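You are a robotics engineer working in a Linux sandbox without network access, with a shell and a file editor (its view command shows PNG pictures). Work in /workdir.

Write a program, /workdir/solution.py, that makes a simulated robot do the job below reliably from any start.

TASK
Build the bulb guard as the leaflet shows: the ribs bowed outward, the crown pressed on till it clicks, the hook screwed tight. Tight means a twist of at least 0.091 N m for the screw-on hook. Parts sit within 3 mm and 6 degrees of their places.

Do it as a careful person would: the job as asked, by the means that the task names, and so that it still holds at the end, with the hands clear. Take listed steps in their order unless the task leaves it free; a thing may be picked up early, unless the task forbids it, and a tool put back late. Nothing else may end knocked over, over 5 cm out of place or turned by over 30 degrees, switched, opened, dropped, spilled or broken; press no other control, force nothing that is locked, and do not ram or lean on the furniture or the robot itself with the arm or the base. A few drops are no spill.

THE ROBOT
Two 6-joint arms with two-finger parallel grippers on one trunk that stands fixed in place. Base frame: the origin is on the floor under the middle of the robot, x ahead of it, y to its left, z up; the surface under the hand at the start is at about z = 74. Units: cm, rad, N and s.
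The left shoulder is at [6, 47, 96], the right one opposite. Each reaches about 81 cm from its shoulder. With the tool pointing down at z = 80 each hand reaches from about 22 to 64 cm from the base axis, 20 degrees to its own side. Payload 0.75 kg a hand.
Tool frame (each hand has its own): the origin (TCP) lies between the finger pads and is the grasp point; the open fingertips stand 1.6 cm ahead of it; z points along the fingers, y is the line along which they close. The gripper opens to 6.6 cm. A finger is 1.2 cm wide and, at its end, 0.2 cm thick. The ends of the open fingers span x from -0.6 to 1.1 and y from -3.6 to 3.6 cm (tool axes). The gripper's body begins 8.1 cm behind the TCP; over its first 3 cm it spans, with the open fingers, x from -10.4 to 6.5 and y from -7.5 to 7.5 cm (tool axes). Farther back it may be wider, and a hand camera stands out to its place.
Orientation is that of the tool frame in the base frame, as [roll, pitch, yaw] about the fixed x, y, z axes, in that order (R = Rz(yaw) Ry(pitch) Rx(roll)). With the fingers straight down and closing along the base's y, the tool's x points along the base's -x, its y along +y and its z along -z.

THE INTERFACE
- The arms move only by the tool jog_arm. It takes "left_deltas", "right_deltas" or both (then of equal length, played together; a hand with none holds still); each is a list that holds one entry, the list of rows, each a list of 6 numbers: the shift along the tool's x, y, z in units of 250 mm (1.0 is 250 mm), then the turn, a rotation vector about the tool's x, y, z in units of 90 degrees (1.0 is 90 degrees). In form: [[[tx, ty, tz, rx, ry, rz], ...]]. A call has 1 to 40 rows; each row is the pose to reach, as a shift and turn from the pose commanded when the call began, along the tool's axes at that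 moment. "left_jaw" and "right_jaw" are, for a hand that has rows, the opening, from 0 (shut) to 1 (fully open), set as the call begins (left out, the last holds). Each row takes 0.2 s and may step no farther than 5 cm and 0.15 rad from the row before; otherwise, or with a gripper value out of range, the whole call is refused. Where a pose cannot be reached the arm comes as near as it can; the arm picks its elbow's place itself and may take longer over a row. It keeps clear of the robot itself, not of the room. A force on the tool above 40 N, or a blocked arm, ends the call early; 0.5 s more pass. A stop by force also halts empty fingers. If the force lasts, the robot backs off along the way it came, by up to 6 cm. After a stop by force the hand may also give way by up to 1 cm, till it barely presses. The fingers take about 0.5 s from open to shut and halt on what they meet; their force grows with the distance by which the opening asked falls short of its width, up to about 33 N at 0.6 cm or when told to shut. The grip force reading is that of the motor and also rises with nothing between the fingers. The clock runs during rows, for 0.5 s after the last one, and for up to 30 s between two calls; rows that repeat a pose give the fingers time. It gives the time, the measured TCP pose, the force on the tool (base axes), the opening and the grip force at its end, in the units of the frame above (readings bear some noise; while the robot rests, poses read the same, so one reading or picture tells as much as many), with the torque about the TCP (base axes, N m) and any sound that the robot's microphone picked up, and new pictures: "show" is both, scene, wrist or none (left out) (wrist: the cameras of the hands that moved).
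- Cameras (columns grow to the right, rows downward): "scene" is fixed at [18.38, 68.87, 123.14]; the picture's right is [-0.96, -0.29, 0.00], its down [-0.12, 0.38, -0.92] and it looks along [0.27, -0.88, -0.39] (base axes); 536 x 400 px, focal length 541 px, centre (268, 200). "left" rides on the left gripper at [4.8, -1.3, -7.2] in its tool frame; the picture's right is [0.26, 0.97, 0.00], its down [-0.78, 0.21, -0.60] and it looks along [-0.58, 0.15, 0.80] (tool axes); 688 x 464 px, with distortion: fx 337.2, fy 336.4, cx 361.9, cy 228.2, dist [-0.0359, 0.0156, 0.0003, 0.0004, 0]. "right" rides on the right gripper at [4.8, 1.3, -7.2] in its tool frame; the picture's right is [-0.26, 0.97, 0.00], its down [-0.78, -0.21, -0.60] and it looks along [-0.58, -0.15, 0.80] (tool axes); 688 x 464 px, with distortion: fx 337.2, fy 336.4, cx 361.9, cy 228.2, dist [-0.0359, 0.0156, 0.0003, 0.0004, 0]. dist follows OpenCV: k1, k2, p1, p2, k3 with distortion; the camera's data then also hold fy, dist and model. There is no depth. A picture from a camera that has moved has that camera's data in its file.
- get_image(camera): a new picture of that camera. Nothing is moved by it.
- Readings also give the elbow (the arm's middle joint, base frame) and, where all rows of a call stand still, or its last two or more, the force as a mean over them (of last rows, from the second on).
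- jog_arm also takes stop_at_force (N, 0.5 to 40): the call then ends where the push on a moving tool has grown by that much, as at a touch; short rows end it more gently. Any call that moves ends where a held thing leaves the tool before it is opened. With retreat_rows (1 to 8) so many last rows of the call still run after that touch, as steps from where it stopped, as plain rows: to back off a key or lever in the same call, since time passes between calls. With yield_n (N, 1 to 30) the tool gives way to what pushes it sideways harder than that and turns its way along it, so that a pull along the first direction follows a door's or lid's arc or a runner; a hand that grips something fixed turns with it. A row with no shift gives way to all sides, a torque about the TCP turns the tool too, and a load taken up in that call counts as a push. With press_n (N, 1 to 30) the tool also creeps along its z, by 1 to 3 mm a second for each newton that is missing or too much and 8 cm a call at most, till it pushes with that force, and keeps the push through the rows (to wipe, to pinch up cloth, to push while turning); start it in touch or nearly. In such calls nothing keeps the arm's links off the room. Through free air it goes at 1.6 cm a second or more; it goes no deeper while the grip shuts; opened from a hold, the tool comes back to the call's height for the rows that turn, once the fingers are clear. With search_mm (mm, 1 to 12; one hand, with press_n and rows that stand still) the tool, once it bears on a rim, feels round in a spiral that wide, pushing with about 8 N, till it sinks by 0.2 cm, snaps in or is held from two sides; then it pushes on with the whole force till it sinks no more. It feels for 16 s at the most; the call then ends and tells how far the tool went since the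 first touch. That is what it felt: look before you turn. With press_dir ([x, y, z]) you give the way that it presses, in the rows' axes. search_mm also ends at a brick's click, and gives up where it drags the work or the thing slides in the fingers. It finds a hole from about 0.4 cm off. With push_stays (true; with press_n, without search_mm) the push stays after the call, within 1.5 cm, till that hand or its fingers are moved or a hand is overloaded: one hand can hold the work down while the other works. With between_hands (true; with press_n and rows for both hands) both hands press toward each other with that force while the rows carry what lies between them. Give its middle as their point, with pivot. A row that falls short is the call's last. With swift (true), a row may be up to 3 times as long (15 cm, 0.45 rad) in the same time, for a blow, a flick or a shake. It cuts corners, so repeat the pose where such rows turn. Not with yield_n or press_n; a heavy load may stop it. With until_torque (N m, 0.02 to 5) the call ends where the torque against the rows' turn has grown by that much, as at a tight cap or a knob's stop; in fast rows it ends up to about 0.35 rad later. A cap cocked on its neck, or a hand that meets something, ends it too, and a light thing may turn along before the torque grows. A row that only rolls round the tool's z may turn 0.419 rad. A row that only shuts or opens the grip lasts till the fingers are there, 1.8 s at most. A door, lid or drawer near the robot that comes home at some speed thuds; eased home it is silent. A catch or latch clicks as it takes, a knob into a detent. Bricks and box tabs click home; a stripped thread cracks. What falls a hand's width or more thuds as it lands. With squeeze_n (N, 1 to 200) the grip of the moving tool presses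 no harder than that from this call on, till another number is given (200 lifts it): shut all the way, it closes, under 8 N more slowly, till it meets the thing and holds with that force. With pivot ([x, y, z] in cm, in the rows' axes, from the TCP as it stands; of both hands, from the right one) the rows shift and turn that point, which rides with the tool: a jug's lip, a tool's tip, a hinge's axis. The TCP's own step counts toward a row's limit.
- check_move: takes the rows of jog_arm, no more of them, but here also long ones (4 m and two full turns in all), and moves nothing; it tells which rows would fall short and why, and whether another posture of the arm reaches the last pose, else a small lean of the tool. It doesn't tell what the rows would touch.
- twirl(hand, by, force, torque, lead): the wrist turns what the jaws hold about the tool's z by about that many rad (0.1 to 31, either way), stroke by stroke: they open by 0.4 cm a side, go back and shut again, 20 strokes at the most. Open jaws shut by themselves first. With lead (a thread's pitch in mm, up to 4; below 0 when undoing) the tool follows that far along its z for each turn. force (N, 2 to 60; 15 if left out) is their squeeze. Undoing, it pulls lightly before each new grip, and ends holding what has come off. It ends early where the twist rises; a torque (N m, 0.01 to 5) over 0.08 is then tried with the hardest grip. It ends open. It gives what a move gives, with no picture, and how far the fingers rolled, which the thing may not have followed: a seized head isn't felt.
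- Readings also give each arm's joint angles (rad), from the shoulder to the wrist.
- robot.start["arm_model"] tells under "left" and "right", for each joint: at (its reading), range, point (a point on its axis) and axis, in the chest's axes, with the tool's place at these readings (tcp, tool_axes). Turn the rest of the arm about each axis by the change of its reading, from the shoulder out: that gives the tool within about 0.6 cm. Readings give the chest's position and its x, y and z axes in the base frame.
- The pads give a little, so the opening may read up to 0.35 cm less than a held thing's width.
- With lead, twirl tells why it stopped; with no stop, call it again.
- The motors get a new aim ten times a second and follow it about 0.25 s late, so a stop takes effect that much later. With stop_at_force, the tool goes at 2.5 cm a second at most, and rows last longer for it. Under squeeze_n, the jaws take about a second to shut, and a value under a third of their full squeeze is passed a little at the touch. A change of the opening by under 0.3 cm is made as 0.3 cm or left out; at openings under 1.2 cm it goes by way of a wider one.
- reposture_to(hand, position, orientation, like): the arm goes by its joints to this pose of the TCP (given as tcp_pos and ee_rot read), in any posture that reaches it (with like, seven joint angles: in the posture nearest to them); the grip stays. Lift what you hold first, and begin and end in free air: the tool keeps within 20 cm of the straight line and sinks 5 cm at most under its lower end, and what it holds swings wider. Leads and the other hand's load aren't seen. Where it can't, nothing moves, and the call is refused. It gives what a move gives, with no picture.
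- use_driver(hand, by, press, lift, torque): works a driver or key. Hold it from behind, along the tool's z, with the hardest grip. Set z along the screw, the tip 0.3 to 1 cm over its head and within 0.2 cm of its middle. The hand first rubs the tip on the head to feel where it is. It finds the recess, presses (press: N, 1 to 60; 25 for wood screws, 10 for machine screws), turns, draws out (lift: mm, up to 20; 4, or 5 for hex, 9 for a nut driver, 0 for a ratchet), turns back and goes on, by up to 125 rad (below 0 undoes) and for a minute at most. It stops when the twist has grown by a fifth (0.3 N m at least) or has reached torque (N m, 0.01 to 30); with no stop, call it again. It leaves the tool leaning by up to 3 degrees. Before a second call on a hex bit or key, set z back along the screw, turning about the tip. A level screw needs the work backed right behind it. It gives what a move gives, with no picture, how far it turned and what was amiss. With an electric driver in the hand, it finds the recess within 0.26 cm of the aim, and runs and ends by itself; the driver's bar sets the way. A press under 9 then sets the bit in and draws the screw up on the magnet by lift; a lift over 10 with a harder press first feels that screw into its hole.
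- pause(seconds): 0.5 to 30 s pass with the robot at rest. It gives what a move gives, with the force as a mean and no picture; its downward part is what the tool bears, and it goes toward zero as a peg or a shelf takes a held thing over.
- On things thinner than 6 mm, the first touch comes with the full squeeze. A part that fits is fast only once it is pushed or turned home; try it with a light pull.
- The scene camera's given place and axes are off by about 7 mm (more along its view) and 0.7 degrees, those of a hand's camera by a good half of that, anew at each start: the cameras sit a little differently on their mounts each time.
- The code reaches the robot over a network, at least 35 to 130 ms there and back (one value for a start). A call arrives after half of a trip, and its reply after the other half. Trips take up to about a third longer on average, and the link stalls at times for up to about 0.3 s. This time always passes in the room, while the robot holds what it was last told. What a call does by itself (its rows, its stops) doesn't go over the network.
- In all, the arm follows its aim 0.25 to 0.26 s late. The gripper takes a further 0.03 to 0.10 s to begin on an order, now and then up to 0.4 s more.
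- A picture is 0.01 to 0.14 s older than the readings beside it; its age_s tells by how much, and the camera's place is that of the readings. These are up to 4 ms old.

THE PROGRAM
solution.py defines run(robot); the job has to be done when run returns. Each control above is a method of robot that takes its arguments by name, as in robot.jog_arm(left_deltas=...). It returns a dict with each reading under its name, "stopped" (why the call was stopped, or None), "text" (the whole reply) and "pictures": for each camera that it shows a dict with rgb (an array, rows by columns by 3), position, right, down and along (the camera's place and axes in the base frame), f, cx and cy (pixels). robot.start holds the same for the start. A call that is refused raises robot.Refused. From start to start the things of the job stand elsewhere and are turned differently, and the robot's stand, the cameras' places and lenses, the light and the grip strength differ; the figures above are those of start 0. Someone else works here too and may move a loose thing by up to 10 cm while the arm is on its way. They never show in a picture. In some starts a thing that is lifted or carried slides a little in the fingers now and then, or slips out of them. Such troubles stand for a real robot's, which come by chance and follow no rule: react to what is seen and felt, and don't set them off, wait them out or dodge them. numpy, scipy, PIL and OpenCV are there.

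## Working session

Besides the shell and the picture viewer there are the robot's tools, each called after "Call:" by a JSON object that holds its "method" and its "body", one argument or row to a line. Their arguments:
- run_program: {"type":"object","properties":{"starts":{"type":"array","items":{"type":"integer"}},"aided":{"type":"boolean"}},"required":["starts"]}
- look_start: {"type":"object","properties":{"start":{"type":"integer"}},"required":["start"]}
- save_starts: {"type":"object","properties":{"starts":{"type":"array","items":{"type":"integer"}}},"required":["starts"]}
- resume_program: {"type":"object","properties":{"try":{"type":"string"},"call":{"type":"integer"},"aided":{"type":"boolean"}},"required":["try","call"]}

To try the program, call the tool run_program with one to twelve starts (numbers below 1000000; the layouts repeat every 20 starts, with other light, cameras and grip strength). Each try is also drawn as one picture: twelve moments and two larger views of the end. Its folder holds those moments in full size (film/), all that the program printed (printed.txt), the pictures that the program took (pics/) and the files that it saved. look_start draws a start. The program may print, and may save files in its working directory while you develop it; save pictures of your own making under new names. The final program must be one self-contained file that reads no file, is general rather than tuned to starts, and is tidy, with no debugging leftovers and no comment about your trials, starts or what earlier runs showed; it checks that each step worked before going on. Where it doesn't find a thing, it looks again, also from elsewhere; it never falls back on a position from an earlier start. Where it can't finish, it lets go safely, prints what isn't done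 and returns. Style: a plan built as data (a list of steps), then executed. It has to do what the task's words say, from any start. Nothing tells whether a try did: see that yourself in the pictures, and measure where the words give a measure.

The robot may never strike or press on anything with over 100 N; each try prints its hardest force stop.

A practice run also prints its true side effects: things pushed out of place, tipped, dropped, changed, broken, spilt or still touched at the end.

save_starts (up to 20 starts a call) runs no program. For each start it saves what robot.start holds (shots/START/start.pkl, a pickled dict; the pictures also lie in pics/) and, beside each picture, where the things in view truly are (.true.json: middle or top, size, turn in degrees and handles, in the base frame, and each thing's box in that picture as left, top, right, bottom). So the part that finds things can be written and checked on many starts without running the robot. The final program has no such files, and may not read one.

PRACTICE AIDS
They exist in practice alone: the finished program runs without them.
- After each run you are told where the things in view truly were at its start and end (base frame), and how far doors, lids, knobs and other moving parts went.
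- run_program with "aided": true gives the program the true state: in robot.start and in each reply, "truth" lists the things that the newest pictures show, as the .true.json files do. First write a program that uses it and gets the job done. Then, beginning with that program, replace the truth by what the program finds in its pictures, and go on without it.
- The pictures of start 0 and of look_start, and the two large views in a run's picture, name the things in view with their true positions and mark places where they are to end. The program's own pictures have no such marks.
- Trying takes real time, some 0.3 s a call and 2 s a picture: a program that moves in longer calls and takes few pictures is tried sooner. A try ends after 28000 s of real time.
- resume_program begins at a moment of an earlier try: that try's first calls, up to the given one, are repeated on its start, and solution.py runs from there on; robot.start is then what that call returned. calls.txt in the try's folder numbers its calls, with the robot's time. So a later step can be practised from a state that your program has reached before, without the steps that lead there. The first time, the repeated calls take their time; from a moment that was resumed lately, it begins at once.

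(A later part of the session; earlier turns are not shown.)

```bash
cd /workdir; cat src/c_belief.py src/d_arm.py
```

```text
# ---------------------------------------------------------------- what is known about arms and parts

HANDS = ("left", "right")
JOINTS = [0, 1, 3, 4, 5, 6]
WOBBLE = spread(0.15, 0.15, 0.25, 0.25)


class Chain:
    """An arm's kinematics."""

    def __init__(self, model, chest):
        self.zero, self.limits = np.array(model["at"])[JOINTS], np.array(model["range"])[JOINTS]
        self.points = np.array(model["point"])[JOINTS] + chest
        self.axes = np.array(model["axis"])[JOINTS]
        self.axes /= np.linalg.norm(self.axes, axis=1)[:, None]
        self.tool = pose(squared_up(model["tool_axes"]), np.add(model["tcp"], chest))
        self.reach = np.linalg.norm(self.points[[2, 4]] - self.points[[1, 2]], axis=1).sum()
        self.wrist = apply(inverse(self.tool), self.points[4])
        self.roll = np.eye(6)[5] * np.sign(self.axes[5] @ self.tool[:3, 2])

    def links(self, q):
        """The tool's pose, and each joint's axis and a point on it."""
        turn, at, axes, points = np.eye(3), np.zeros(3), [], []
        for axis, point, angle in zip(self.axes, self.points, q - self.zero):
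            axes.append(turn @ axis)
            points.append(turn @ point + at)
            turn = turn @ rotation(axis * angle)
            at = points[-1] - turn @ point
        return pose(turn, at) @ self.tool, np.array(axes), np.array(points)

    def forward(self, q):
        return self.links(q)[0]

    def solve(self, goal, q):
        """The joint angles near q that give this pose, and by how much they miss it."""
        scale = np.array([1, 1, 1, 20, 20, 20.0])
        for _ in range(30):
            tool, axes, points = self.links(q)
            turn = Rotation.from_matrix(goal[:3, :3] @ tool[:3, :3].T).as_rotvec()
            error = np.r_[goal[:3, 3] - tool[:3, 3], turn] * scale
            if np.linalg.norm(error) < 1e-3:
                break
            slope = np.c_[np.cross(axes, tool[:3, 3] - points), axes].T * scale[:, None]
            step = np.linalg.solve(slope.T @ slope + 0.05 * np.eye(6), slope.T @ error)
            q = q + step / max(1, np.abs(step).max() / 0.4)
            q = np.r_[np.clip(q, *self.limits.T)[:5], wrapped(q[5], 2 * np.pi)]
        return q, np.linalg.norm(error)


class Belief:
    """A tree of frames with one joint covariance (a Kalman filter).

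    "left joints" holds that arm's encoder offsets, "left" is its true tool frame and carries
    "left camera" and whatever the hand holds.
    """

    def __init__(self, chains):
        self.chains, self.angles, self.opening = chains, {}, {}
        self.parent, self.local, self.block, self.cov = {}, {}, {}, np.zeros((0, 0))
        self.missing = set()
        for hand in HANDS:
            self.put(hand + " joints", None, np.zeros(6), np.full(6, 2.5 * DEG))
            self.put(hand, hand + " joints", np.eye(4), WOBBLE)

    def put(self, name, parent, local, sigma):
        """Sets a frame afresh, forgetting what was known of it."""
        if name not in self.block:
            self.block[name] = slice(len(self.cov), len(self.cov) + 6)
            self.cov = np.pad(self.cov, (0, 6))
        block = self.block[name]
        self.parent[name], self.local[name] = parent, local
        self.cov[block], self.cov[:, block] = 0, 0
        self.loosen(name, sigma)
        self.missing.discard(name)

    def snapshot(self):
        return dict(self.parent), dict(self.local), dict(self.block), self.cov.copy(), set(self.missing)

    def restore(self, snapshot):
        self.parent, self.local, self.block, self.cov, self.missing = [part.copy() for part in snapshot]

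    def things(self):
        return [name for name in self.local if kind(name) in MESHES and name not in self.missing]

    def rides_on(self, name, carrier):
        return name is not None and (name == carrier or self.rides_on(self.parent[name], carrier))

    def loosen(self, name, sigma):
        """Allows for unseen motion; that of a held part is given at the fingertips, in the tool's axes."""
        held = kind(name) in MESHES and self.parent[name] in HANDS
        lever = adjoint(inverse(self.local[name]) @ shift(*TIP)) if held else np.eye(6)
        self.cov[self.block[name], self.block[name]] += lever @ np.diag(np.square(sigma)) @ lever.T

    def where(self, name, seen_from=None):
        if seen_from is not None:
            return inverse(self.where(seen_from)) @ self.where(name)
        if name is None:
            return np.eye(4)
        if name.endswith("joints"):
            return self.chains[kind(name)].forward(self.angles[kind(name)] + self.local[name])
        return self.where(self.parent[name]) @ self.local[name]

    def slope(self, name):
        """The frame's twist in the base frame for a change of each unknown."""
        if name is None:
            return np.zeros((6, len(self.cov)))
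        slope = self.slope(self.parent[name])
        if name.endswith("joints"):
            _, axes, points = self.chains[kind(name)].links(self.angles[kind(name)] + self.local[name])
            slope[:, self.block[name]] = np.c_[np.cross(points, axes), axes].T
        else:
            slope[:, self.block[name]] = adjoint(self.where(name))
        return slope

    def relative_slope(self, name, other):
        return adjoint(inverse(self.where(name))) @ (self.slope(name) - self.slope(other))

    def doubt(self, name, other):
        slope = self.relative_slope(name, other)
        return np.sqrt(np.abs(np.diag(slope @ self.cov @ slope.T)))

    def attach(self, name, parent, sigma):
        """From now on the frame moves with another parent."""
        change = np.eye(len(self.cov))
        change[self.block[name]] = self.relative_slope(name, parent)
        self.cov = change @ self.cov @ change.T
        self.local[name], self.parent[name] = self.where(name, parent), parent
        self.loosen(name, sigma)

    def moved(self, hand, angles):
        """New encoder readings: the part of the arm's error that depends on posture fades with travel."""
        travel = np.abs(angles - self.angles.get(hand, angles)) @ [1, 1, 1, 0.7, 0.7, 0.3]
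        self.angles[hand] = angles
        keep, block = np.exp(-travel / 0.6), self.block[hand]
        self.local[hand] = twist(untwist(self.local[hand]) * keep)
        self.cov[block] *= keep
        self.cov[:, block] *= keep
        self.loosen(hand, WOBBLE * np.sqrt(1 - keep**2))
        self.loosen(hand + " joints", np.full(6, 0.05 * DEG * np.sqrt(travel)))

    def step_from(self, origin, step):
        for name, block in self.block.items():
            self.local[name] = (origin[name] + step[block] if name.endswith("joints")
                                else origin[name] @ twist(step[block]))

    def insist(self, name, other, wanted, sigma):
        """Takes in that the frame has this pose in the other one; an infinite sigma leaves an axis free."""
        rows = np.isfinite(sigma)
        slope = self.relative_slope(name, other)[rows]
        error = untwist(inverse(self.where(name, other)) @ wanted)[rows]
        gain = self.cov @ slope.T @ np.linalg.inv(slope @ self.cov @ slope.T + np.diag(sigma[rows] ** 2))
        self.step_from(dict(self.local), gain @ error)
        self.cov = self.cov - gain @ slope @ self.cov

    def render(self, picture, without=()):
        view = inverse(self.where(picture.camera))
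        meshes = {name: MESHES[kind(name)] for name in self.things()}
        meshes.update({hand: finger_mesh(self.opening[hand]) for hand in HANDS})
        return Render(picture, {name: (mesh, view @ self.where(name))
                                for name, mesh in meshes.items() if name not in without})

    def outlines(self, picture, without=()):
        render = self.render(picture, without)
        other_hand = [hand for hand in HANDS if hand != kind(picture.camera)]
        found = {name: render.outline(name) for name in render.things if name not in other_hand}
        return {name: outline for name, outline in found.items() if len(outline["point"]) >= 6}

    def unhidden(self, picture, name):
        """How many outline samples the thing would have with nothing before it."""
        alone = Render(picture, {name: (MESHES[kind(name)], self.where(name, picture.camera))})
        return max(12, np.sum(~alone.outline(name)["plain"]))

    def pixel_slope(self, picture, name, outline):
        view = inverse(self.where(picture.camera))
        placed = view @ self.where(name)
        return picture.motion(outline, placed) @ adjoint(view) @ (self.slope(name) - self.slope(picture.camera))

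    def align(self, picture, names, without, span):
        """A rough first step: shifts these things' outlines together onto their paints."""
        outlines = {name: o for name, o in self.outlines(picture, without).items() if name in names}
        if not outlines:
            return np.zeros(len(self.cov))
        offset = picture.best_shift(outlines.values(), span)
        slope = np.vstack([self.pixel_slope(picture, name, o) for name, o in outlines.items()])
        wanted = np.concatenate([o["normal"] @ offset for o in outlines.values()])
        worth = 3 / len(wanted)
        return self.cov @ np.linalg.solve(np.eye(len(self.cov)) + worth * slope.T @ slope @ self.cov,
                                          worth * slope.T @ wanted)

    def fit(self, pictures, without=(), rough=()):
        """Lays the models' edges on the pictures' edges.

        Returns for each thing in view the share of its outline that was found, and the outline's length.
        """
        origin, step, unit = dict(self.local), np.zeros(len(self.cov)), np.eye(len(self.cov))
        for picture, (names, span) in itertools.product(pictures, rough):
            step += self.align(picture, names, without, span)
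            self.step_from(origin, step)
        widest = {}
        for narrowing in (1.0, 0.65, 0.4, 0.22, 0.0, 0.0):
            if narrowing and widest and max(widest.values()) * narrowing < 2.5:
                continue
            evidence = []
            for picture in pictures:
                for name, outline in self.outlines(picture, without).items():
                    if (picture, name) not in widest:
                        slope = self.pixel_slope(picture, name, outline)
                        widest[picture, name] = np.clip(3.5 * np.sqrt(((slope @ self.cov) * slope).sum(1).max()), 4, 16)
                    reach = max(2, round(widest[picture, name] * narrowing))
                    picture.seek(outline, reach)
                    evidence.append((picture, name, outline, reach, self.pixel_slope(picture, name, outline)))
            for tightening in (2, 3, 5):
                information, pull = np.zeros_like(unit), np.zeros(len(unit))
                for picture, name, outline, reach, slope in evidence:
                    scale = max(reach / tightening, 0.5)
                    misfit = outline["misfit"] = picture.misfit(outline, self.where(name, picture.camera))
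                    weight = 0.5 * outline["weight"] / (1 + (misfit / scale) ** 2 / 2) ** 2 / max(scale, 1) ** 2
                    weight *= min(1, np.sqrt(100 / len(weight)))
                    information += slope.T @ (slope * weight[:, None])
                    pull -= slope.T @ (weight * misfit)
                cov = np.linalg.solve(unit + self.cov @ information, self.cov)
                step = cov @ (pull + information @ step)
                self.step_from(origin, step)
        self.cov = (cov + cov.T) / 2
        tally = {}
        for picture, name, outline, _, _ in evidence:
            depth = apply(self.where(name, picture.camera), outline["point"])[:, 2]
            found = (np.abs(outline["misfit"]) < 1.0 + 6 / depth) & (outline["weight"] > 0.15)
            tally[name] = np.r_[tally.get(name, []), found[~outline["plain"]]]
        return {name: (found.mean(), len(found)) for name, found in tally.items() if len(found)}

    def scan(self, picture, name, stances, xs, ys):
        """Tries the thing in each stance all over a grid in its parent's frame; returns the best poses."""
        paint, inside, outside = PROBES[kind(name)]
        view = self.where(self.parent[name], picture.camera)
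        known = self.render(picture, without=[n for n in self.local if self.rides_on(n, name)])
        owners = [k for k, n in enumerate(known.things) if n != "board"]
        clear = np.pad(~np.isin(known.owner, owners)[known.faces][1:-1, 1:-1], 1).astype(np.float32)
        mask = cv2.GaussianBlur(picture.masks[paint], (0, 0), 1.0) * clear
        spots = np.array([(x, y, 0) for x in xs for y in ys])
        offsets = (spots @ view[:3, :3].T).astype(np.float32)[:, None]
        scores = []
        for stance in stances:
            inner, outer = [picture.pixels(apply(view @ stance, p).astype(np.float32) + offsets)
                            for p in (inside, outside.reshape(-1, 3))]
            around = sample(mask, outer).reshape(len(spots), 2, -1).min(1) + 1 - sample(clear, outer[:, :len(inside)])
            scores.append((sample(mask, inner) * (1 - np.minimum(around, 1))).mean(1))
        scores, best = np.array(scores), []
        for _ in range(3):
            stance, spot = np.unravel_index(scores.argmax(), scores.shape)
            best.append((scores[stance, spot], shift(*spots[spot]) @ stances[stance]))
            scores[:, np.linalg.norm(spots - spots[spot], axis=1) < 2.5] = 0
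        return best
# ---------------------------------------------------------------- moving an arm

# How far each motor's aim has to lead its joint before the joint follows, going up and going down.
LEAD = {1: np.array([3, -1, -1, 2, 8, 3]) * 1e-3, -1: np.array([-3, -36, -13, -2, -7, -3]) * 1e-3}
LEARNING = np.array([0.6, 0.7, 0.4, 0.5, 0.4, 0.5])
FULL_OPENING = 6.6
LEAN = 3.0
POSTURES = np.array([[0.8, 0.6, 1.5, turn, 1.3, 0.0] for turn in (1.3, -1.3)])


class Trouble(Exception):
    """A step did not go as planned."""


class Arm:
    """Moves one arm by its joints, leading each of them by its own friction and sag."""

    def __init__(self, cell, hand):
        self.cell, self.belief, self.hand = cell, cell.belief, hand
        self.chain, self.camera = cell.belief.chains[hand], hand + " camera"
        self.lead = {way: lead.copy() for way, lead in LEAD.items()}
        self.aim = self.angles.copy()

    @property
    def angles(self):
        return self.belief.angles[self.hand]

    @property
    def opening(self):
        return self.belief.opening[self.hand]

    @property
    def tool(self):
        return self.belief.where(self.hand)

    @property
    def load(self):
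        return next((name for name in self.belief.things() if self.belief.parent[name] == self.hand), None)

    @property
    def point(self):
        """The held part's origin, or else the fingertips, in the tool's frame."""
        return self.belief.local[self.load][:3, 3] if self.load else TIP

    def joints_for(self, goal, near=None, lean=0.0):
        """The encoder angles that put the true tool at the goal, or None where it is out of reach.

        Just beyond reach the tool may lean toward the shoulder by so many degrees.
        """
        offsets, pivot = self.belief.local[self.hand + " joints"], apply(goal, self.point)
        axis = np.cross(apply(goal, self.chain.wrist) - pivot, self.chain.points[1] - pivot)
        for angle in np.arange(0, lean + 0.1, 0.25) * DEG if self.spare(goal) < 1 else [0]:
            tool = pose(rotation(axis / np.linalg.norm(axis) * angle), pivot) @ shift(*-pivot) @ goal
            for seed in ([self.angles, *POSTURES] if near is None else [near]) * bool(self.spare(tool) > 0.1):
                q, miss = self.chain.solve(tool @ inverse(self.belief.local[self.hand]), seed + offsets)
                if miss < 0.02 and self.room(q - offsets) > 0:
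                    return q - offsets
        return None

    def room(self, q):
        """How much reach is left (cm), or the like for the joint that is nearest to its end."""
        points = self.chain.links(q)[2]
        stretch = self.chain.reach - np.linalg.norm(points[4] - points[1])
        ends = np.minimum(q - self.chain.limits[:, 0], self.chain.limits[:, 1] - q)
        return min(np.sign(q[2] - 0.2) * stretch - 0.33, 10 * (ends.min() - 0.06), 10 * (q[4] - 0.15))

    def spare(self, tool):
        """How much farther than this pose the arm reaches."""
        return self.chain.reach - np.linalg.norm(apply(tool, self.chain.wrist) - self.chain.points[1])

    def tool_at(self, q):
        return self.chain.forward(q + self.belief.local[self.hand + " joints"]) @ self.belief.local[self.hand]

    def send(self, aims, opening=None, **options):
        origin = inverse(self.chain.forward(self.aim))
        rows = [(untwist(origin @ self.chain.forward(q)) / [25, 25, 25, *[np.pi / 2] * 3]).tolist() for q in aims]
        options[self.hand + "_deltas"] = [rows]
        if opening is not None:
            options[self.hand + "_jaw"] = float(np.clip(opening / FULL_OPENING, 0, 1))
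        reply = self.cell.call("jog_arm", **options)
        self.aim = aims[-1]
        if reply["stopped"] or "press_n" in options:
            self.aim = self.angles.copy()
        elif "short by" in reply["text"]:
            self.reposture(self.angles)
            raise Trouble(f"the {self.hand} arm fell short of its way")
        return reply

    def follow(self, path, pace=2.0, free=True, least=3e-4, **options):
        """Runs through these joint angles; in free air it also learns each joint's lead."""
        aims, last, middle = [self.aim], self.angles, (self.lead[1] + self.lead[-1]) / 2
        for q in path:
            way = np.sign(q - last) * (np.abs(q - last) > least)
            lead = np.where(way > 0, self.lead[1], np.where(way < 0, self.lead[-1], middle))
            q = np.where(way != 0, q, last)
            for aim, longest in ((last + 0.85 * lead + 0.15 * middle, 4.0), (q + lead, pace))[len(aims) > 1:]:
                step = untwist(inverse(self.chain.forward(aims[-1])) @ self.chain.forward(aim))
                count = max(np.linalg.norm(step[:3]) / longest, np.abs(aim - aims[-1]).sum() / 0.14, 1e-6)
                aims += list(np.linspace(aims[-1], aim, int(np.ceil(count)) + 1)[1:])
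            last = q
        for first in range(1, len(aims), 40):
            reply = self.send(aims[first:first + 40], **options)
            if reply["stopped"]:
                raise Trouble(f"the {self.hand} arm was stopped: {reply['stopped']}")
        if free:
            for sign, lead in self.lead.items():
                learnt = np.clip(self.aim - self.angles, LEAD[sign] - 0.035, LEAD[sign] + 0.035)
                lead[way == sign] += LEARNING[way == sign] * (learnt - lead)[way == sign]
        return reply

    def move(self, goal, lean=LEAN, **options):
        """Goes straight to the goal."""
        here, path = self.tool, [self.angles]
        step = untwist(inverse(here) @ goal)
        count = int(max(np.linalg.norm(step[:3]) / 1.5, np.linalg.norm(step[3:]) / 0.15)) + 1
        for t in np.arange(1, count + 1) / count:
            path.append(self.joints_for(between(here, goal, t), path[-1], lean))
            if path[-1] is None:
                raise Trouble(f"the {self.hand} arm cannot reach {np.round(goal[:3, 3])}")
        return self.follow(path[1:], **options)

    def nudge(self, target, **options):
        """Moves the arm's point a short way to a target, with the three big joints alone if they reach."""
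        at = apply(self.tool, self.point)
        _, axes, points = self.chain.links(self.angles + self.belief.local[self.hand + " joints"])
        q = self.angles + np.r_[np.linalg.solve(np.cross(axes, at - points)[:3].T, target - at), 0, 0, 0]
        if self.room(q) < -0.05:
            return self.move(shift(*(target - at)) @ self.tool, **options)
        return self.follow([q], **options)

    def settle(self, target, within=0.1, tries=3):
        for _ in range(tries):
            if np.linalg.norm(target - apply(self.tool, self.point)) > within:
                self.nudge(target, pace=0.5)

    def grip(self, opening, rows=3, **options):
        """Sets the jaws (cm) while the joints rest in the middle of their friction."""
        rest = self.angles + (self.lead[1] + self.lead[-1]) / 2
        return self.send([rest] * rows, opening, **options)

    def roll(self, by, step, **options):
        """Turns the hand about its own axis, by so much in each row."""
        turns = np.linspace(0, by, int(abs(by) / step) + 2)[1:]
        return self.send([self.aim + turn * self.chain.roll for turn in turns], **options)

    def press(self, force, roll=0.0):
        """Pushes straight down, rolling the hand meanwhile, and then takes the push off."""
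        aims = [self.aim + turn * self.chain.roll for turn in np.linspace(0, roll, 10 + int(5 * abs(roll)))]
        self.send(aims, press_n=force, press_dir=(-self.tool[2, :3]).tolist())
        self.reposture(self.angles)

    def reposture(self, q):
        """Goes to these angles by an absolute order, which also makes the motors' aim known again."""
        aim = q + (self.lead[1] + self.lead[-1]) / 2
        goal = self.chain.forward(aim)
        self.cell.call("reposture_to", hand=self.hand, position=goal[:3, 3].tolist(),
                       orientation=Rotation.from_matrix(goal[:3, :3]).as_euler("xyz").tolist(),
                       like=np.insert(aim, 2, 0).tolist())
        self.aim = aim


def upright(at, yaw=0.0, lean=0.0, toward=None):
    """A tool pose that points down; its tip is swung by lean toward an azimuth (by default the yaw)."""
    toward = yaw if toward is None else toward
    swing = about("z", toward) @ about("y", -lean) @ about("z", yaw - toward)
    return shift(*at) @ swing @ pose(DOWN)
```

```bash
cd /workdir; cat src/e_cell.py src/f_hands.py
```

```text
# ---------------------------------------------------------------- the robot in its cell

def debug(*a, show=False):  # DEBUG
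    text = " ".join(str(np.round(x, 2)) if isinstance(x, (float, np.ndarray)) else str(x) for x in a)  # DEBUG
    open("debug.txt", "a").write(text + "\n")  # DEBUG
    if show: print(text)  # DEBUG

FOUND, ABSENT = 0.6, 0.45  # shares of a thing's outline
NUDGED = spread(0.6, yaw=6)
SLIDING = np.array([0.15, 0.03, 0.45, 1 * DEG, 4 * DEG, 4 * DEG])
TURNS = {"collar": (0, 20, 40), "hook": range(0, 180, 30)}
LEAFLET = np.array(list(itertools.product([0], np.arange(-36, 37, 2.0), np.arange(0, 29, 2.0))))
LEAFLET[:, 0] = 18.5 + 0.4 * LEAFLET[:, 2]
STAND = np.vstack([list(itertools.product([12, 15, 18], np.arange(-40, 41, 2.0), [78, 81, 83.5]))]
                  + [circle(11.5, z, 30) + (6, y, 0) for y in (47, -47) for z in range(84, 101, 4)])
HAND_BOXES = np.array([[[-4.0, -7.5, -16], [4.0, 7.5, -8.1]], [[-10.4, -3.5, -16], [6.5, 3.5, -8.1]],
                       [[3.0, -3.3, -10], [6.8, 3.3, -6.5]], [[-4.0, -4.0, -24], [4.0, 4.0, -16]]])
HAND_CLOUD = np.vstack([list(itertools.product(*np.linspace(low, high, 6).T)) for low, high in HAND_BOXES]
                       + [finger_mesh(FULL_OPENING).cloud[::6]])
LEVERS = np.array([40, 40, 30, 15, 20, 5])
DETOURS = [((0, 0, 0), ())] + sorted(
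    (((out * np.cos(a), out * np.sin(a), up), stations) for up in (0, 3, 7, 12, 18) for out in (0, 4, 8, 14)
     for a in np.arange(8 if out else 1) * np.pi / 4 for stations in ((0.5,), (0, 1), (0,), (1,))
     if up or out), key=lambda detour: np.linalg.norm(np.multiply(detour[0], (1.5, 1.5, 1))))


def agreement(seen):
    """How well the things other than the fingers were found, on the whole."""
    shares = np.array([(share, np.sqrt(count)) for name, (share, count) in seen.items() if name not in HANDS])
    return np.average(shares[:, 0], weights=shares[:, 1]) if len(shares) else 0.0


class Obstacles:
    def __init__(self, points, floor, load):
        self.points, self.floor, self.load = points, floor, load
        self.tree = cKDTree(points)

    def for_body(self, tool):
        points = apply(inverse(tool), self.points)[:, None]
        outside = np.maximum(np.maximum(HAND_BOXES[:, 0] - points, points - HAND_BOXES[:, 1]), 0)
        return min(np.sqrt((outside**2).sum(2).min()), apply(tool, HAND_CLOUD[:648])[:, 2].min() - self.floor)

    def for_fingers(self, tool, opening):
        x, y, z = apply(inverse(tool), self.points).T
        back, across = np.clip(TIP[2] - z, 0, 7), np.abs(y) - opening / 2
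        outside = [np.maximum(-0.14 - 0.355 * back - x, x - 0.86 - 0.196 * back),
                   np.maximum(0.08 * back - across, across - 0.2 - 0.42 * back), np.maximum(z - TIP[2], -8.1 - z)]
        return np.linalg.norm(np.maximum(outside, 0), axis=0).min()

    def clearance(self, tool, opening):
        load = apply(tool, np.vstack([self.load, TIP]))
        return min(self.for_body(tool), self.for_fingers(tool, opening), self.tree.query(load)[0].min(),
                   load[:, 2].min() - self.floor)


class Cell:
    def __init__(self, robot):
        self.robot, start = robot, robot.start
        self.belief = Belief({hand: Chain(start["arm_model"][hand], start["chest position"]) for hand in HANDS})
        self.read(start)
        self.arms = {hand: Arm(self, hand) for hand in HANDS}
        self.mounts, self.restlessness, self.pictures, self.seen, self.heard = {}, {}, [], {}, ""
        for hand in HANDS:
            camera = Picture(start["pictures"][hand], hand + " camera")
            self.mounts[hand] = inverse(self.belief.where(hand)) @ camera.read
            self.belief.put(hand + " camera", hand, self.mounts[hand], spread(0.3, 0.4, 0.4, 0.4))

    def read(self, reply):
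        self.reply = reply
        for hand, chain in self.belief.chains.items():
            tool = pose(Rotation.from_euler("xyz", reply[hand + "_ee_rot"]).as_matrix(), reply[hand + "_tcp_pos"])
            self.belief.moved(hand, chain.solve(tool, np.array(reply[hand + "_joint angles"])[JOINTS])[0])
            self.belief.opening[hand] = reply[hand + "_grip_width"]

    def call(self, control, **arguments):
        reply = getattr(self.robot, control)(**arguments)
        self.heard += str(reply.get("heard") or "")
        if "left_tcp_pos" in reply:
            self.read(reply)
        return reply

    def picture(self, camera):
        picture = Picture(self.call("get_image", camera=camera)["pictures"][camera], camera + " camera")
        if camera in HANDS:
            tool = picture.read @ inverse(self.mounts[camera])
            self.belief.moved(camera, self.belief.chains[camera].solve(tool, self.belief.angles[camera])[0])
        return picture

    def look(self, *cameras):
        """Updates the belief from new pictures; returns for each thing in view whether it is as believed."""
        self.pictures = [self.picture(camera) for camera in cameras]
        belief = self.belief
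        for name in belief.things():
            belief.loosen(name, self.restlessness.get(name, spread()))
        before = belief.snapshot()
        seen = belief.fit(self.pictures)
        if agreement(seen) < 0.8:
            plain = belief.snapshot()
            belief.restore(before)
            standing = [name for name in belief.things() if belief.rides_on(name, "board")]
            again = belief.fit(self.pictures, rough=[(standing, 40)])
            if agreement(again) > agreement(seen):
                seen = again
            else:
                belief.restore(plain)
        astray = [name for name, (share, count) in seen.items() if share < FOUND and count >= 12]
        if astray:
            belief.restore(before)
            seen.update(belief.fit(self.pictures, without=astray))
            for name in astray:
                if belief.parent[name] not in astray and name not in ("board", "holders", *HANDS):
                    seen.update(self.trace(name))
        self.seen = seen
        return {name: share > ABSENT for name, (share, count) in seen.items() if count >= 12}

    def trace(self, name):
        """Looks for a part near where it was believed: nudged where it stands, or slid in the fingers."""
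        belief = self.belief
        before, local, held = belief.snapshot(), belief.local[name], belief.parent[name] in HANDS
        family = [other for other in belief.things() if belief.rides_on(other, name)]
        guesses = [(local, scale * NUDGED, span) for scale, span in ((0.4, 10), (1, 24), (2, 50))]
        if held:
            guesses = [(shift(*TIP) @ about("y", tip) @ shift(*-TIP) @ shift(z=0.3) @ local @ about("z", yaw), SLIDING, 26)
                       for tip in (0, 8, -8, 17, -17, 27, -27)
                       for yaw in ((0, 20, -20, 40, -40) if name == "hook" else (0,))]
        best = (FOUND + 0.1, {}, before)
        for guess, sigma, span in guesses:
            belief.local[name] = guess
            belief.loosen(name, sigma)
            seen = {other: found for other, found in belief.fit(self.pictures, rough=[(family, span)]).items()
                    if other in family}
            if name in seen and min(seen[name][0], agreement(seen) + 0.1) > best[0]:
                best = (seen[name][0], seen, belief.snapshot())
            belief.restore(before)
            if best[0] > 0.85:
                break
        belief.restore(best[2])
        if held or best[1]: debug("trace", name, held, round(best[0], 2), untwist(inverse(local) @ belief.local[name]) / spread(1, 1, 1, 1), show=held)  # DEBUG
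        return best[1]

    def which(self, name, parent, poses, sigma):
        """Which of these poses the newest pictures show a part in, if any; the belief then holds it."""
        belief = self.belief
        before = belief.snapshot()
        best = (FOUND, None, before)
        family = [other for other in belief.things() if belief.rides_on(other, name)] + [name]
        for number, local in enumerate(poses):
            belief.put(name, parent, local, sigma)
            share = agreement({other: found for other, found in belief.fit(self.pictures).items() if other in family})
            if share > best[0]:
                best = (share, number, belief.snapshot())
            belief.restore(before)
        belief.restore(best[2])
        return best[1]

    def spot(self, name):
        """Searches the newest picture for a part that stands anywhere on the board."""
        belief, picture = self.belief, self.pictures[0]
        belief.put(name, "board", np.eye(4), spread())
        belief.missing.add(name)
        before = belief.snapshot()
        grid = [np.arange(-half, half, 0.4) for half in BOARD_HALF]
        for score, place in belief.scan(picture, name, [np.eye(4)], *grid):
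            best = (0.8, None)
            for yaw in TURNS.get(name, [0]) if score > 0.5 else []:
                belief.put(name, "board", place @ about("z", yaw), spread(0.5, yaw=15 * (name in TURNS)))
                share, count = belief.fit([picture], rough=[([name], 10)]).get(name, (0, 0))
                if share > best[0] and count >= 0.6 * belief.unhidden(picture, name):
                    best = (share, belief.snapshot())
                belief.restore(before)
            if best[1]:
                belief.restore(best[1])
                return True
        return False

    def obstacles(self, hand, ignore=()):
        belief = self.belief
        names = [name for name in belief.things() if name != "board" and name not in ignore]
        held = [name for name in names if belief.rides_on(name, hand)]
        points = [apply(belief.where(name), MESHES[kind(name)].cloud) for name in names if name not in held]
        points += [apply(belief.where("board"), LEAFLET), STAND]
        points += [apply(belief.where(other), HAND_CLOUD) for other in HANDS if other not in (hand, *ignore)]
        load = [apply(belief.where(name, hand), MESHES[kind(name)].cloud[::2]) for name in held]
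        return Obstacles(np.vstack(points), belief.where("board")[2, 3], np.vstack(load + [np.zeros((0, 3))]))

    def travel(self, hand, goal, opening=None, pace=2.5):
        """Takes a hand through free air, around whatever stands in the way."""
        arm, room = self.arms[hand], self.obstacles(hand)
        start, end = arm.angles, arm.joints_for(goal, lean=LEAN)
        if end is None:
            raise Trouble(f"the {hand} arm cannot reach {np.round(goal[:3, 3])}")
        width = max(arm.opening, opening or 0)
        tight = np.array([0.85 * room.clearance(arm.tool_at(q), width) for q in (start, end)])
        best = (0.0, None)
        for offset, stations in DETOURS:
            guesses = [start + t * (end - start) for t in stations]
            way = [start] + [arm.joints_for(shift(*offset) @ arm.tool_at(q), q, 4 * LEAN) for q in guesses] + [end]
            if any(q is None for q in way):
                continue
            share = np.inf
            for q in np.vstack([np.linspace(a, b, int(np.abs(b - a) @ LEVERS) + 2)[1:] for a, b in zip(way, way[1:])]):
                wanted = np.clip((tight + 0.2 * np.abs(q - [start, end]) @ LEVERS).min(), 0.05, 2.5)
                share = min(share, room.clearance(arm.tool_at(q), width) / wanted)
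                if share <= best[0]:
                    break
            else:
                best = (share, way[1:])
            if best[0] >= 1:
                break
        if best[0] < 0.5:
            raise Trouble(f"the {hand} hand has no free way to {np.round(goal[:3, 3])}")
        return arm.follow(best[1], pace=pace, opening=opening)
# ---------------------------------------------------------------- handling parts

SIDE = {"left": 1, "right": -1}
OTHER = {"left": "right", "right": "left"}
LOOSE = ("collar", "crown", "hoop", "bush", "hook")
RIBS = [f"rib {k + 1}" for k in range(6)]
IN_HAND = np.array([0.01, 0.003, 0.02, 0.05 * DEG, 0.05 * DEG, 0.1 * DEG])
RADIUS = {"collar": 3.9, "bush": 2.5, "hoop": 5.9, "crown": 4.3, "hook": 1.7}
KEEP_AWAY = {"bush": 7.5, "hoop": 13.0, "crown": 14.5, "hook": 14.0}  # from where the guard is built


class NoGrip(Trouble):
    """No hand can take a part in a way that suits its goal."""


def pinch(at, yaw, lean=0.0):
    """The tool pose with the fingertips at this point, leaning about the line along which they close."""
    return upright(at, yaw, lean) @ shift(*-TIP)


def grips(at, every, yaws=(0,)):
    """Tool poses all around a part, each with its lean."""
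    return [(about("z", turn) @ shift(z=0.008 * abs(lean)) @ pinch(at, yaw, lean), abs(lean))
            for turn in range(0, 360, every) for yaw in yaws for lean in (0, 8, -8, 16, -16, 26, -26)]


def turned(place, every):
    return [place @ about("z", turn) for turn in range(0, 360, every)]


def flat(local):
    return shift(*local[:2, 3]) @ about("z", heading(local))


# For each kind of part: the grip's width, how far the fingers open for it, and the grips in its frame.
RIB_GRIP = pinch((0.75, 0, 11.2), 0)
GRASP = {"collar": (1.8, 3.6, grips((3.0, 0, 0.45), 30, (90, -90))),
         "bush": (4.05, 5.8, grips((0, 0, 1.7), 30)),
         "rib": (1.0, 3.0, [(RIB_GRIP, 0)]),
         "hoop": (0.4, 2.4, grips((5.74, 0, 0.5), 60, (90, -90))),
         "crown": (2.38, 4.2, grips((0, 0, 1.45), 30)),
         "hook": (2.55, 4.6, grips((-0.24, 0, 0.38), 180))}


class Handler(Cell):
    """Finds parts, picks them up and sets them down."""

    site = np.eye(4)

    def rest(self, hand):
        goal = upright((26, 28 * SIDE[hand], self.belief.where("board")[2, 3] + 27), -25 * SIDE[hand])
        if not self.arms[hand].load and np.linalg.norm(self.arms[hand].tool[:3, 3] - goal[:3, 3]) > 4:
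            self.travel(hand, goal)

    def view(self, hand, target, distance, steeps=(80, 65, 50), sides=(0, 30, -30, 60, -60)):
        """Brings a hand's camera to where it sees this point ahead of its fingertips."""
        arm, room = self.arms[hand], self.obstacles(hand)
        aim = self.mounts[hand] @ about("x", 17)
        outward = np.arctan2(*(target - arm.chain.points[0])[1::-1]) / DEG
        for steep, side in itertools.product(steeps, sides):
            camera = shift(*target) @ about("z", outward + side - 90) @ about("x", -90 - steep) @ shift(z=-distance)
            goal = camera @ about("z", 180) @ inverse(aim)
            if room.clearance(goal, FULL_OPENING) > 3 and arm.joints_for(goal) is not None:
                return self.travel(hand, goal, FULL_OPENING)
        raise Trouble(f"the {hand} camera cannot see {np.round(target)}")

    def holder(self, name):
        return self.belief.parent[name] if self.belief.parent[name] in HANDS else None

    def find(self, name):
        """Looks for a part, first where it was last known and then all along the board."""
        belief = self.belief
        x, y = np.clip(belief.where(name, "board")[:2, 3], (-8, -30), (8, 30))
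        for x, y in [(x, y)] + sorted(itertools.product((-5, 5), (-26, -9, 9, 26)), key=lambda spot: abs(spot[1] - y)):
            target = apply(belief.where("board"), (x, y, 0))
            hand = max(HANDS, key=lambda hand: SIDE[hand] * target[1] - 100 * bool(self.arms[hand].load))
            self.rest(OTHER[hand])
            self.view(hand, target, 30, steeps=(80, 65, 50, 35))
            self.look(hand)
            if self.spot(name):
                return
        raise Trouble(f"the {name} is nowhere to be seen")

    def recover(self):
        """Gets the hands clear and finds again what has gone astray."""
        belief = self.belief
        for arm in sorted(self.arms.values(), key=lambda arm: -arm.tool[2, 3]):
            name = arm.load
            if name and arm.opening < 0.5 * GRASP[kind(name)][0]:
                belief.put(name, "board", flat(belief.where(name, "board")), spread())
                belief.missing.add(name)
                self.restlessness.pop(name)
            if not arm.load:
                arm.grip(arm.opening + 1.0)
            for _ in range(3):
                back = arm.tool @ shift(z=-2) if not arm.load else shift(z=1.5) @ arm.tool
                if self.obstacles(arm.hand).clearance(arm.tool, arm.opening) < 1.2:
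                    arm.move(back, 5 * LEAN, pace=0.7)
        for name in sorted(belief.missing):
            self.find(name)

    def best_grip(self, hand, name, candidates, goals):
        """The worth, grip and goal that best suit both the part where it is and the part at that goal."""
        arm, room, here = self.arms[hand], self.obstacles(hand, [name, OTHER[hand]]), self.belief.where(name)

        def worth(tool):
            if arm.spare(shift(z=2.5) @ tool) < -0.8:
                return -np.inf
            body = min(room.for_body(shift(z=z) @ tool) for z in (0, 3))
            fingers = room.for_fingers(tool, GRASP[kind(name)][1])
            q = arm.joints_for(shift(z=2.5) @ tool, lean=LEAN) if body > 0.8 and fingers > 0.15 else None
            if q is None:
                return -np.inf
            return min(body, 4) + 3 * min(fingers, 1) + min(arm.room(q), 2 * arm.spare(tool) - 1, 2.5) - 0.3 * abs(q[5])

        ranked = sorted(((worth(here @ grip) - lean / 8, k) for k, (grip, lean) in enumerate(candidates)))
        best = (-np.inf, None, None)
        for at_start, k in ranked[::-1]:
            if at_start + 8.5 <= best[0] or np.isinf(at_start):
                break
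            for goal in goals:
                total = at_start + worth(goal @ candidates[k][0])
                if total > best[0]:
                    best = (total, candidates[k][0], goal)
        return best

    def take(self, name, goals, most_lean=90):
        """Picks a part up with the hand and grip that suit one of its goals best; returns hand and goal."""
        belief, hand = self.belief, self.holder(name)
        if hand:
            options = {hand: self.best_grip(hand, name, [(belief.where(hand, name), 0)], goals)}
        else:
            candidates = [(grip, lean) for grip, lean in GRASP[kind(name)][2] if lean <= most_lean]
            options = {hand: self.best_grip(hand, name, candidates, goals) for hand in HANDS}
        hand = max(options, key=lambda hand: options[hand][0])
        _, grip, goal = options[hand]
        if grip is None:
            raise NoGrip(f"no hand has a grip on the {name}")
        if not self.holder(name):
            self.rest(OTHER[hand])
            self.pick(hand, name, grip)
        return hand, goal

    def fetch(self, name, goals, most_lean=90):
        """Takes a part; one that lies awkwardly is first set down at a better place."""
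        try:
            return self.take(name, goals, most_lean)
        except NoGrip:
            self.park(name)
            return self.take(name, goals, most_lean)

    def pick(self, hand, name, grip):
        arm, belief = self.arms[hand], self.belief
        width, opening, _ = GRASP[kind(name)]
        hover = max(z for z in (2.5, 4.0, 6.0) if z == 2.5 or arm.spare(shift(z=z) @ belief.where(name) @ grip) > 1)
        for height in (hover, 2.4, 0.0):
            goal = shift(z=height) @ belief.where(name) @ grip
            if height == hover:
                self.travel(hand, goal, opening)
            else:
                arm.move(goal, pace=1.0)
                arm.settle(apply(goal, TIP), 0.15)
            if not self.look(hand).get(name, height == 0):
                belief.missing.add(name)
                raise Trouble(f"the {name} is not where it was")
        arm.settle(apply(belief.where(name) @ grip, TIP), 0.15)
        arm.grip(0.0, rows=5)
        if abs(arm.opening - width + 0.12) > 0.25:
            raise Trouble(f"the {hand} hand did not get the {name} (opening {arm.opening} cm)")
        belief.attach(name, hand, np.array([0.1, 0.2, 0.05, 2 * DEG, 1 * DEG, 2 * DEG]))
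        self.restlessness[name] = IN_HAND
        arm.move(shift(z=2.5) @ arm.tool, pace=0.7)
        self.look(hand)

    def bring(self, name, place, heights, cameras=()):
        """Brings a held part to these heights over its place, looking at each of them."""
        hand = self.holder(name)
        arm = self.arms[hand]
        for height in heights:
            goal = shift(z=height) @ place() @ self.belief.where(hand, name)
            if height == heights[0]:
                self.travel(hand, goal)
            else:
                arm.move(goal, pace=1.0)
                arm.settle(place()[:3, 3] + [0, 0, height])
            if not self.look(hand, *cameras).get(name, True):
                raise Trouble(f"the {name} has shifted in the fingers")

    def sink(self, name, place, depth, attempts):
        """Touches a held part down lightly around its opening till it slides in by this depth."""
        hand, bias = self.holder(name), np.zeros(2)
        arm, belief = self.arms[hand], self.belief

        def offset():
            return (inverse(place()) @ belief.where(name))[:3, 3]

        for attempt in attempts:
            reached = depth
            x, y = 0.025 * np.sqrt(attempt) * np.array([np.cos(2.4 * attempt), np.sin(2.4 * attempt)]) - bias
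            arm.move(place() @ shift(x, y, depth + 0.4) @ belief.where(hand, name), pace=0.5, free=False)
            arm.settle(apply(place(), (x, y, depth + 0.3)))
            while reached > -0.1:
                arm.nudge(apply(place(), (x, y, max(reached - 0.35, -0.2))), pace=0.2, free=False)
                if offset()[2] > reached - 0.15:
                    break
                reached, (x, y) = offset()[2], (x, y) if offset()[2] > depth - 0.3 else (0, 0)
            landed = offset()  # DEBUG
            bias += 0.35 * (np.clip(offset()[:2] - (x, y), -0.3, 0.3) - bias)
            self.look(hand)
            debug("sink", name, hand, attempt, "aim", np.array([x, y]), "landed", landed, "seen", offset(), "tilt", untwist(inverse(place()) @ belief.where(name))[3:] / DEG, "call", self.n)  # DEBUG
            if offset()[2] < 0.25:
                return True
        return False

    def let_go(self, name, parent, local, sigma, opening):
        """Opens the hand on a part that now rests at this pose, draws back and looks at it."""
        hand = self.holder(name)
        arm = self.arms[hand]
        arm.grip(opening)
        self.restlessness.pop(name)
        self.belief.put(name, parent, local, sigma)
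        top = max(apply(self.belief.where(other), MESHES[kind(other)].cloud)[:, 2].max()
                  for other in self.belief.things() if self.belief.rides_on(other, name if parent == "board" else parent))
        rise = top + 1.0 - apply(arm.tool, TIP)[2]
        arm.move(shift(z=max(rise, 3.0)) @ arm.tool, 4 * LEAN, pace=1.0)
        return self.look(hand).get(name, False)

    def put_down(self, name, goal):
        """Stands a held part on the board."""
        arm, belief = self.arms[self.holder(name)], self.belief
        place = inverse(belief.where("board")) @ goal
        self.bring(name, lambda: belief.where("board") @ place, (2.4, 0.6))
        arm.nudge(apply(belief.where("board") @ place, (0, 0, -0.2)), pace=0.3, free=False)
        width = GRASP[name][0]
        if not self.let_go(name, "board", flat(belief.where(name, "board")), spread(0.15, yaw=2), width + 1.5):
            belief.missing.add(name)
            raise Trouble(f"the {name} is not where it was set down")

    def park(self, name):
        """Moves a part to a free place on the board where a hand takes it easily."""
        belief = self.belief
        board, here = belief.where("board"), belief.where(name, "board")[:2, 3]
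        others = np.vstack([apply(belief.where(other, "board"), MESHES[kind(other)].cloud)
                            for other in belief.things() if other not in (name, "board")])
        low, tall = cKDTree(others[:, :2]), cKDTree(np.vstack([others[others[:, 2] > 8, :2], [[99, 99]]]))

        def worth(spot):
            reach = max(arm.spare(board @ upright((*spot, 9))) for arm in self.arms.values())
            margins = (low.query(spot)[0] - RADIUS[name] - 2, tall.query(spot)[0] - 8, reach - 1.5,
                       np.linalg.norm(spot - self.site[:2, 3]) - KEEP_AWAY[name], 1.5)
            return min(margins) - 0.03 * np.linalg.norm(spot - here)

        spots = itertools.product(*[np.arange(RADIUS[name] + 2 - half, half - RADIUS[name] - 2) for half in BOARD_HALF])
        spot = max(np.array(list(spots)), key=worth)
        self.put_down(name, self.take(name, turned(board @ shift(*spot), 30))[1])
```

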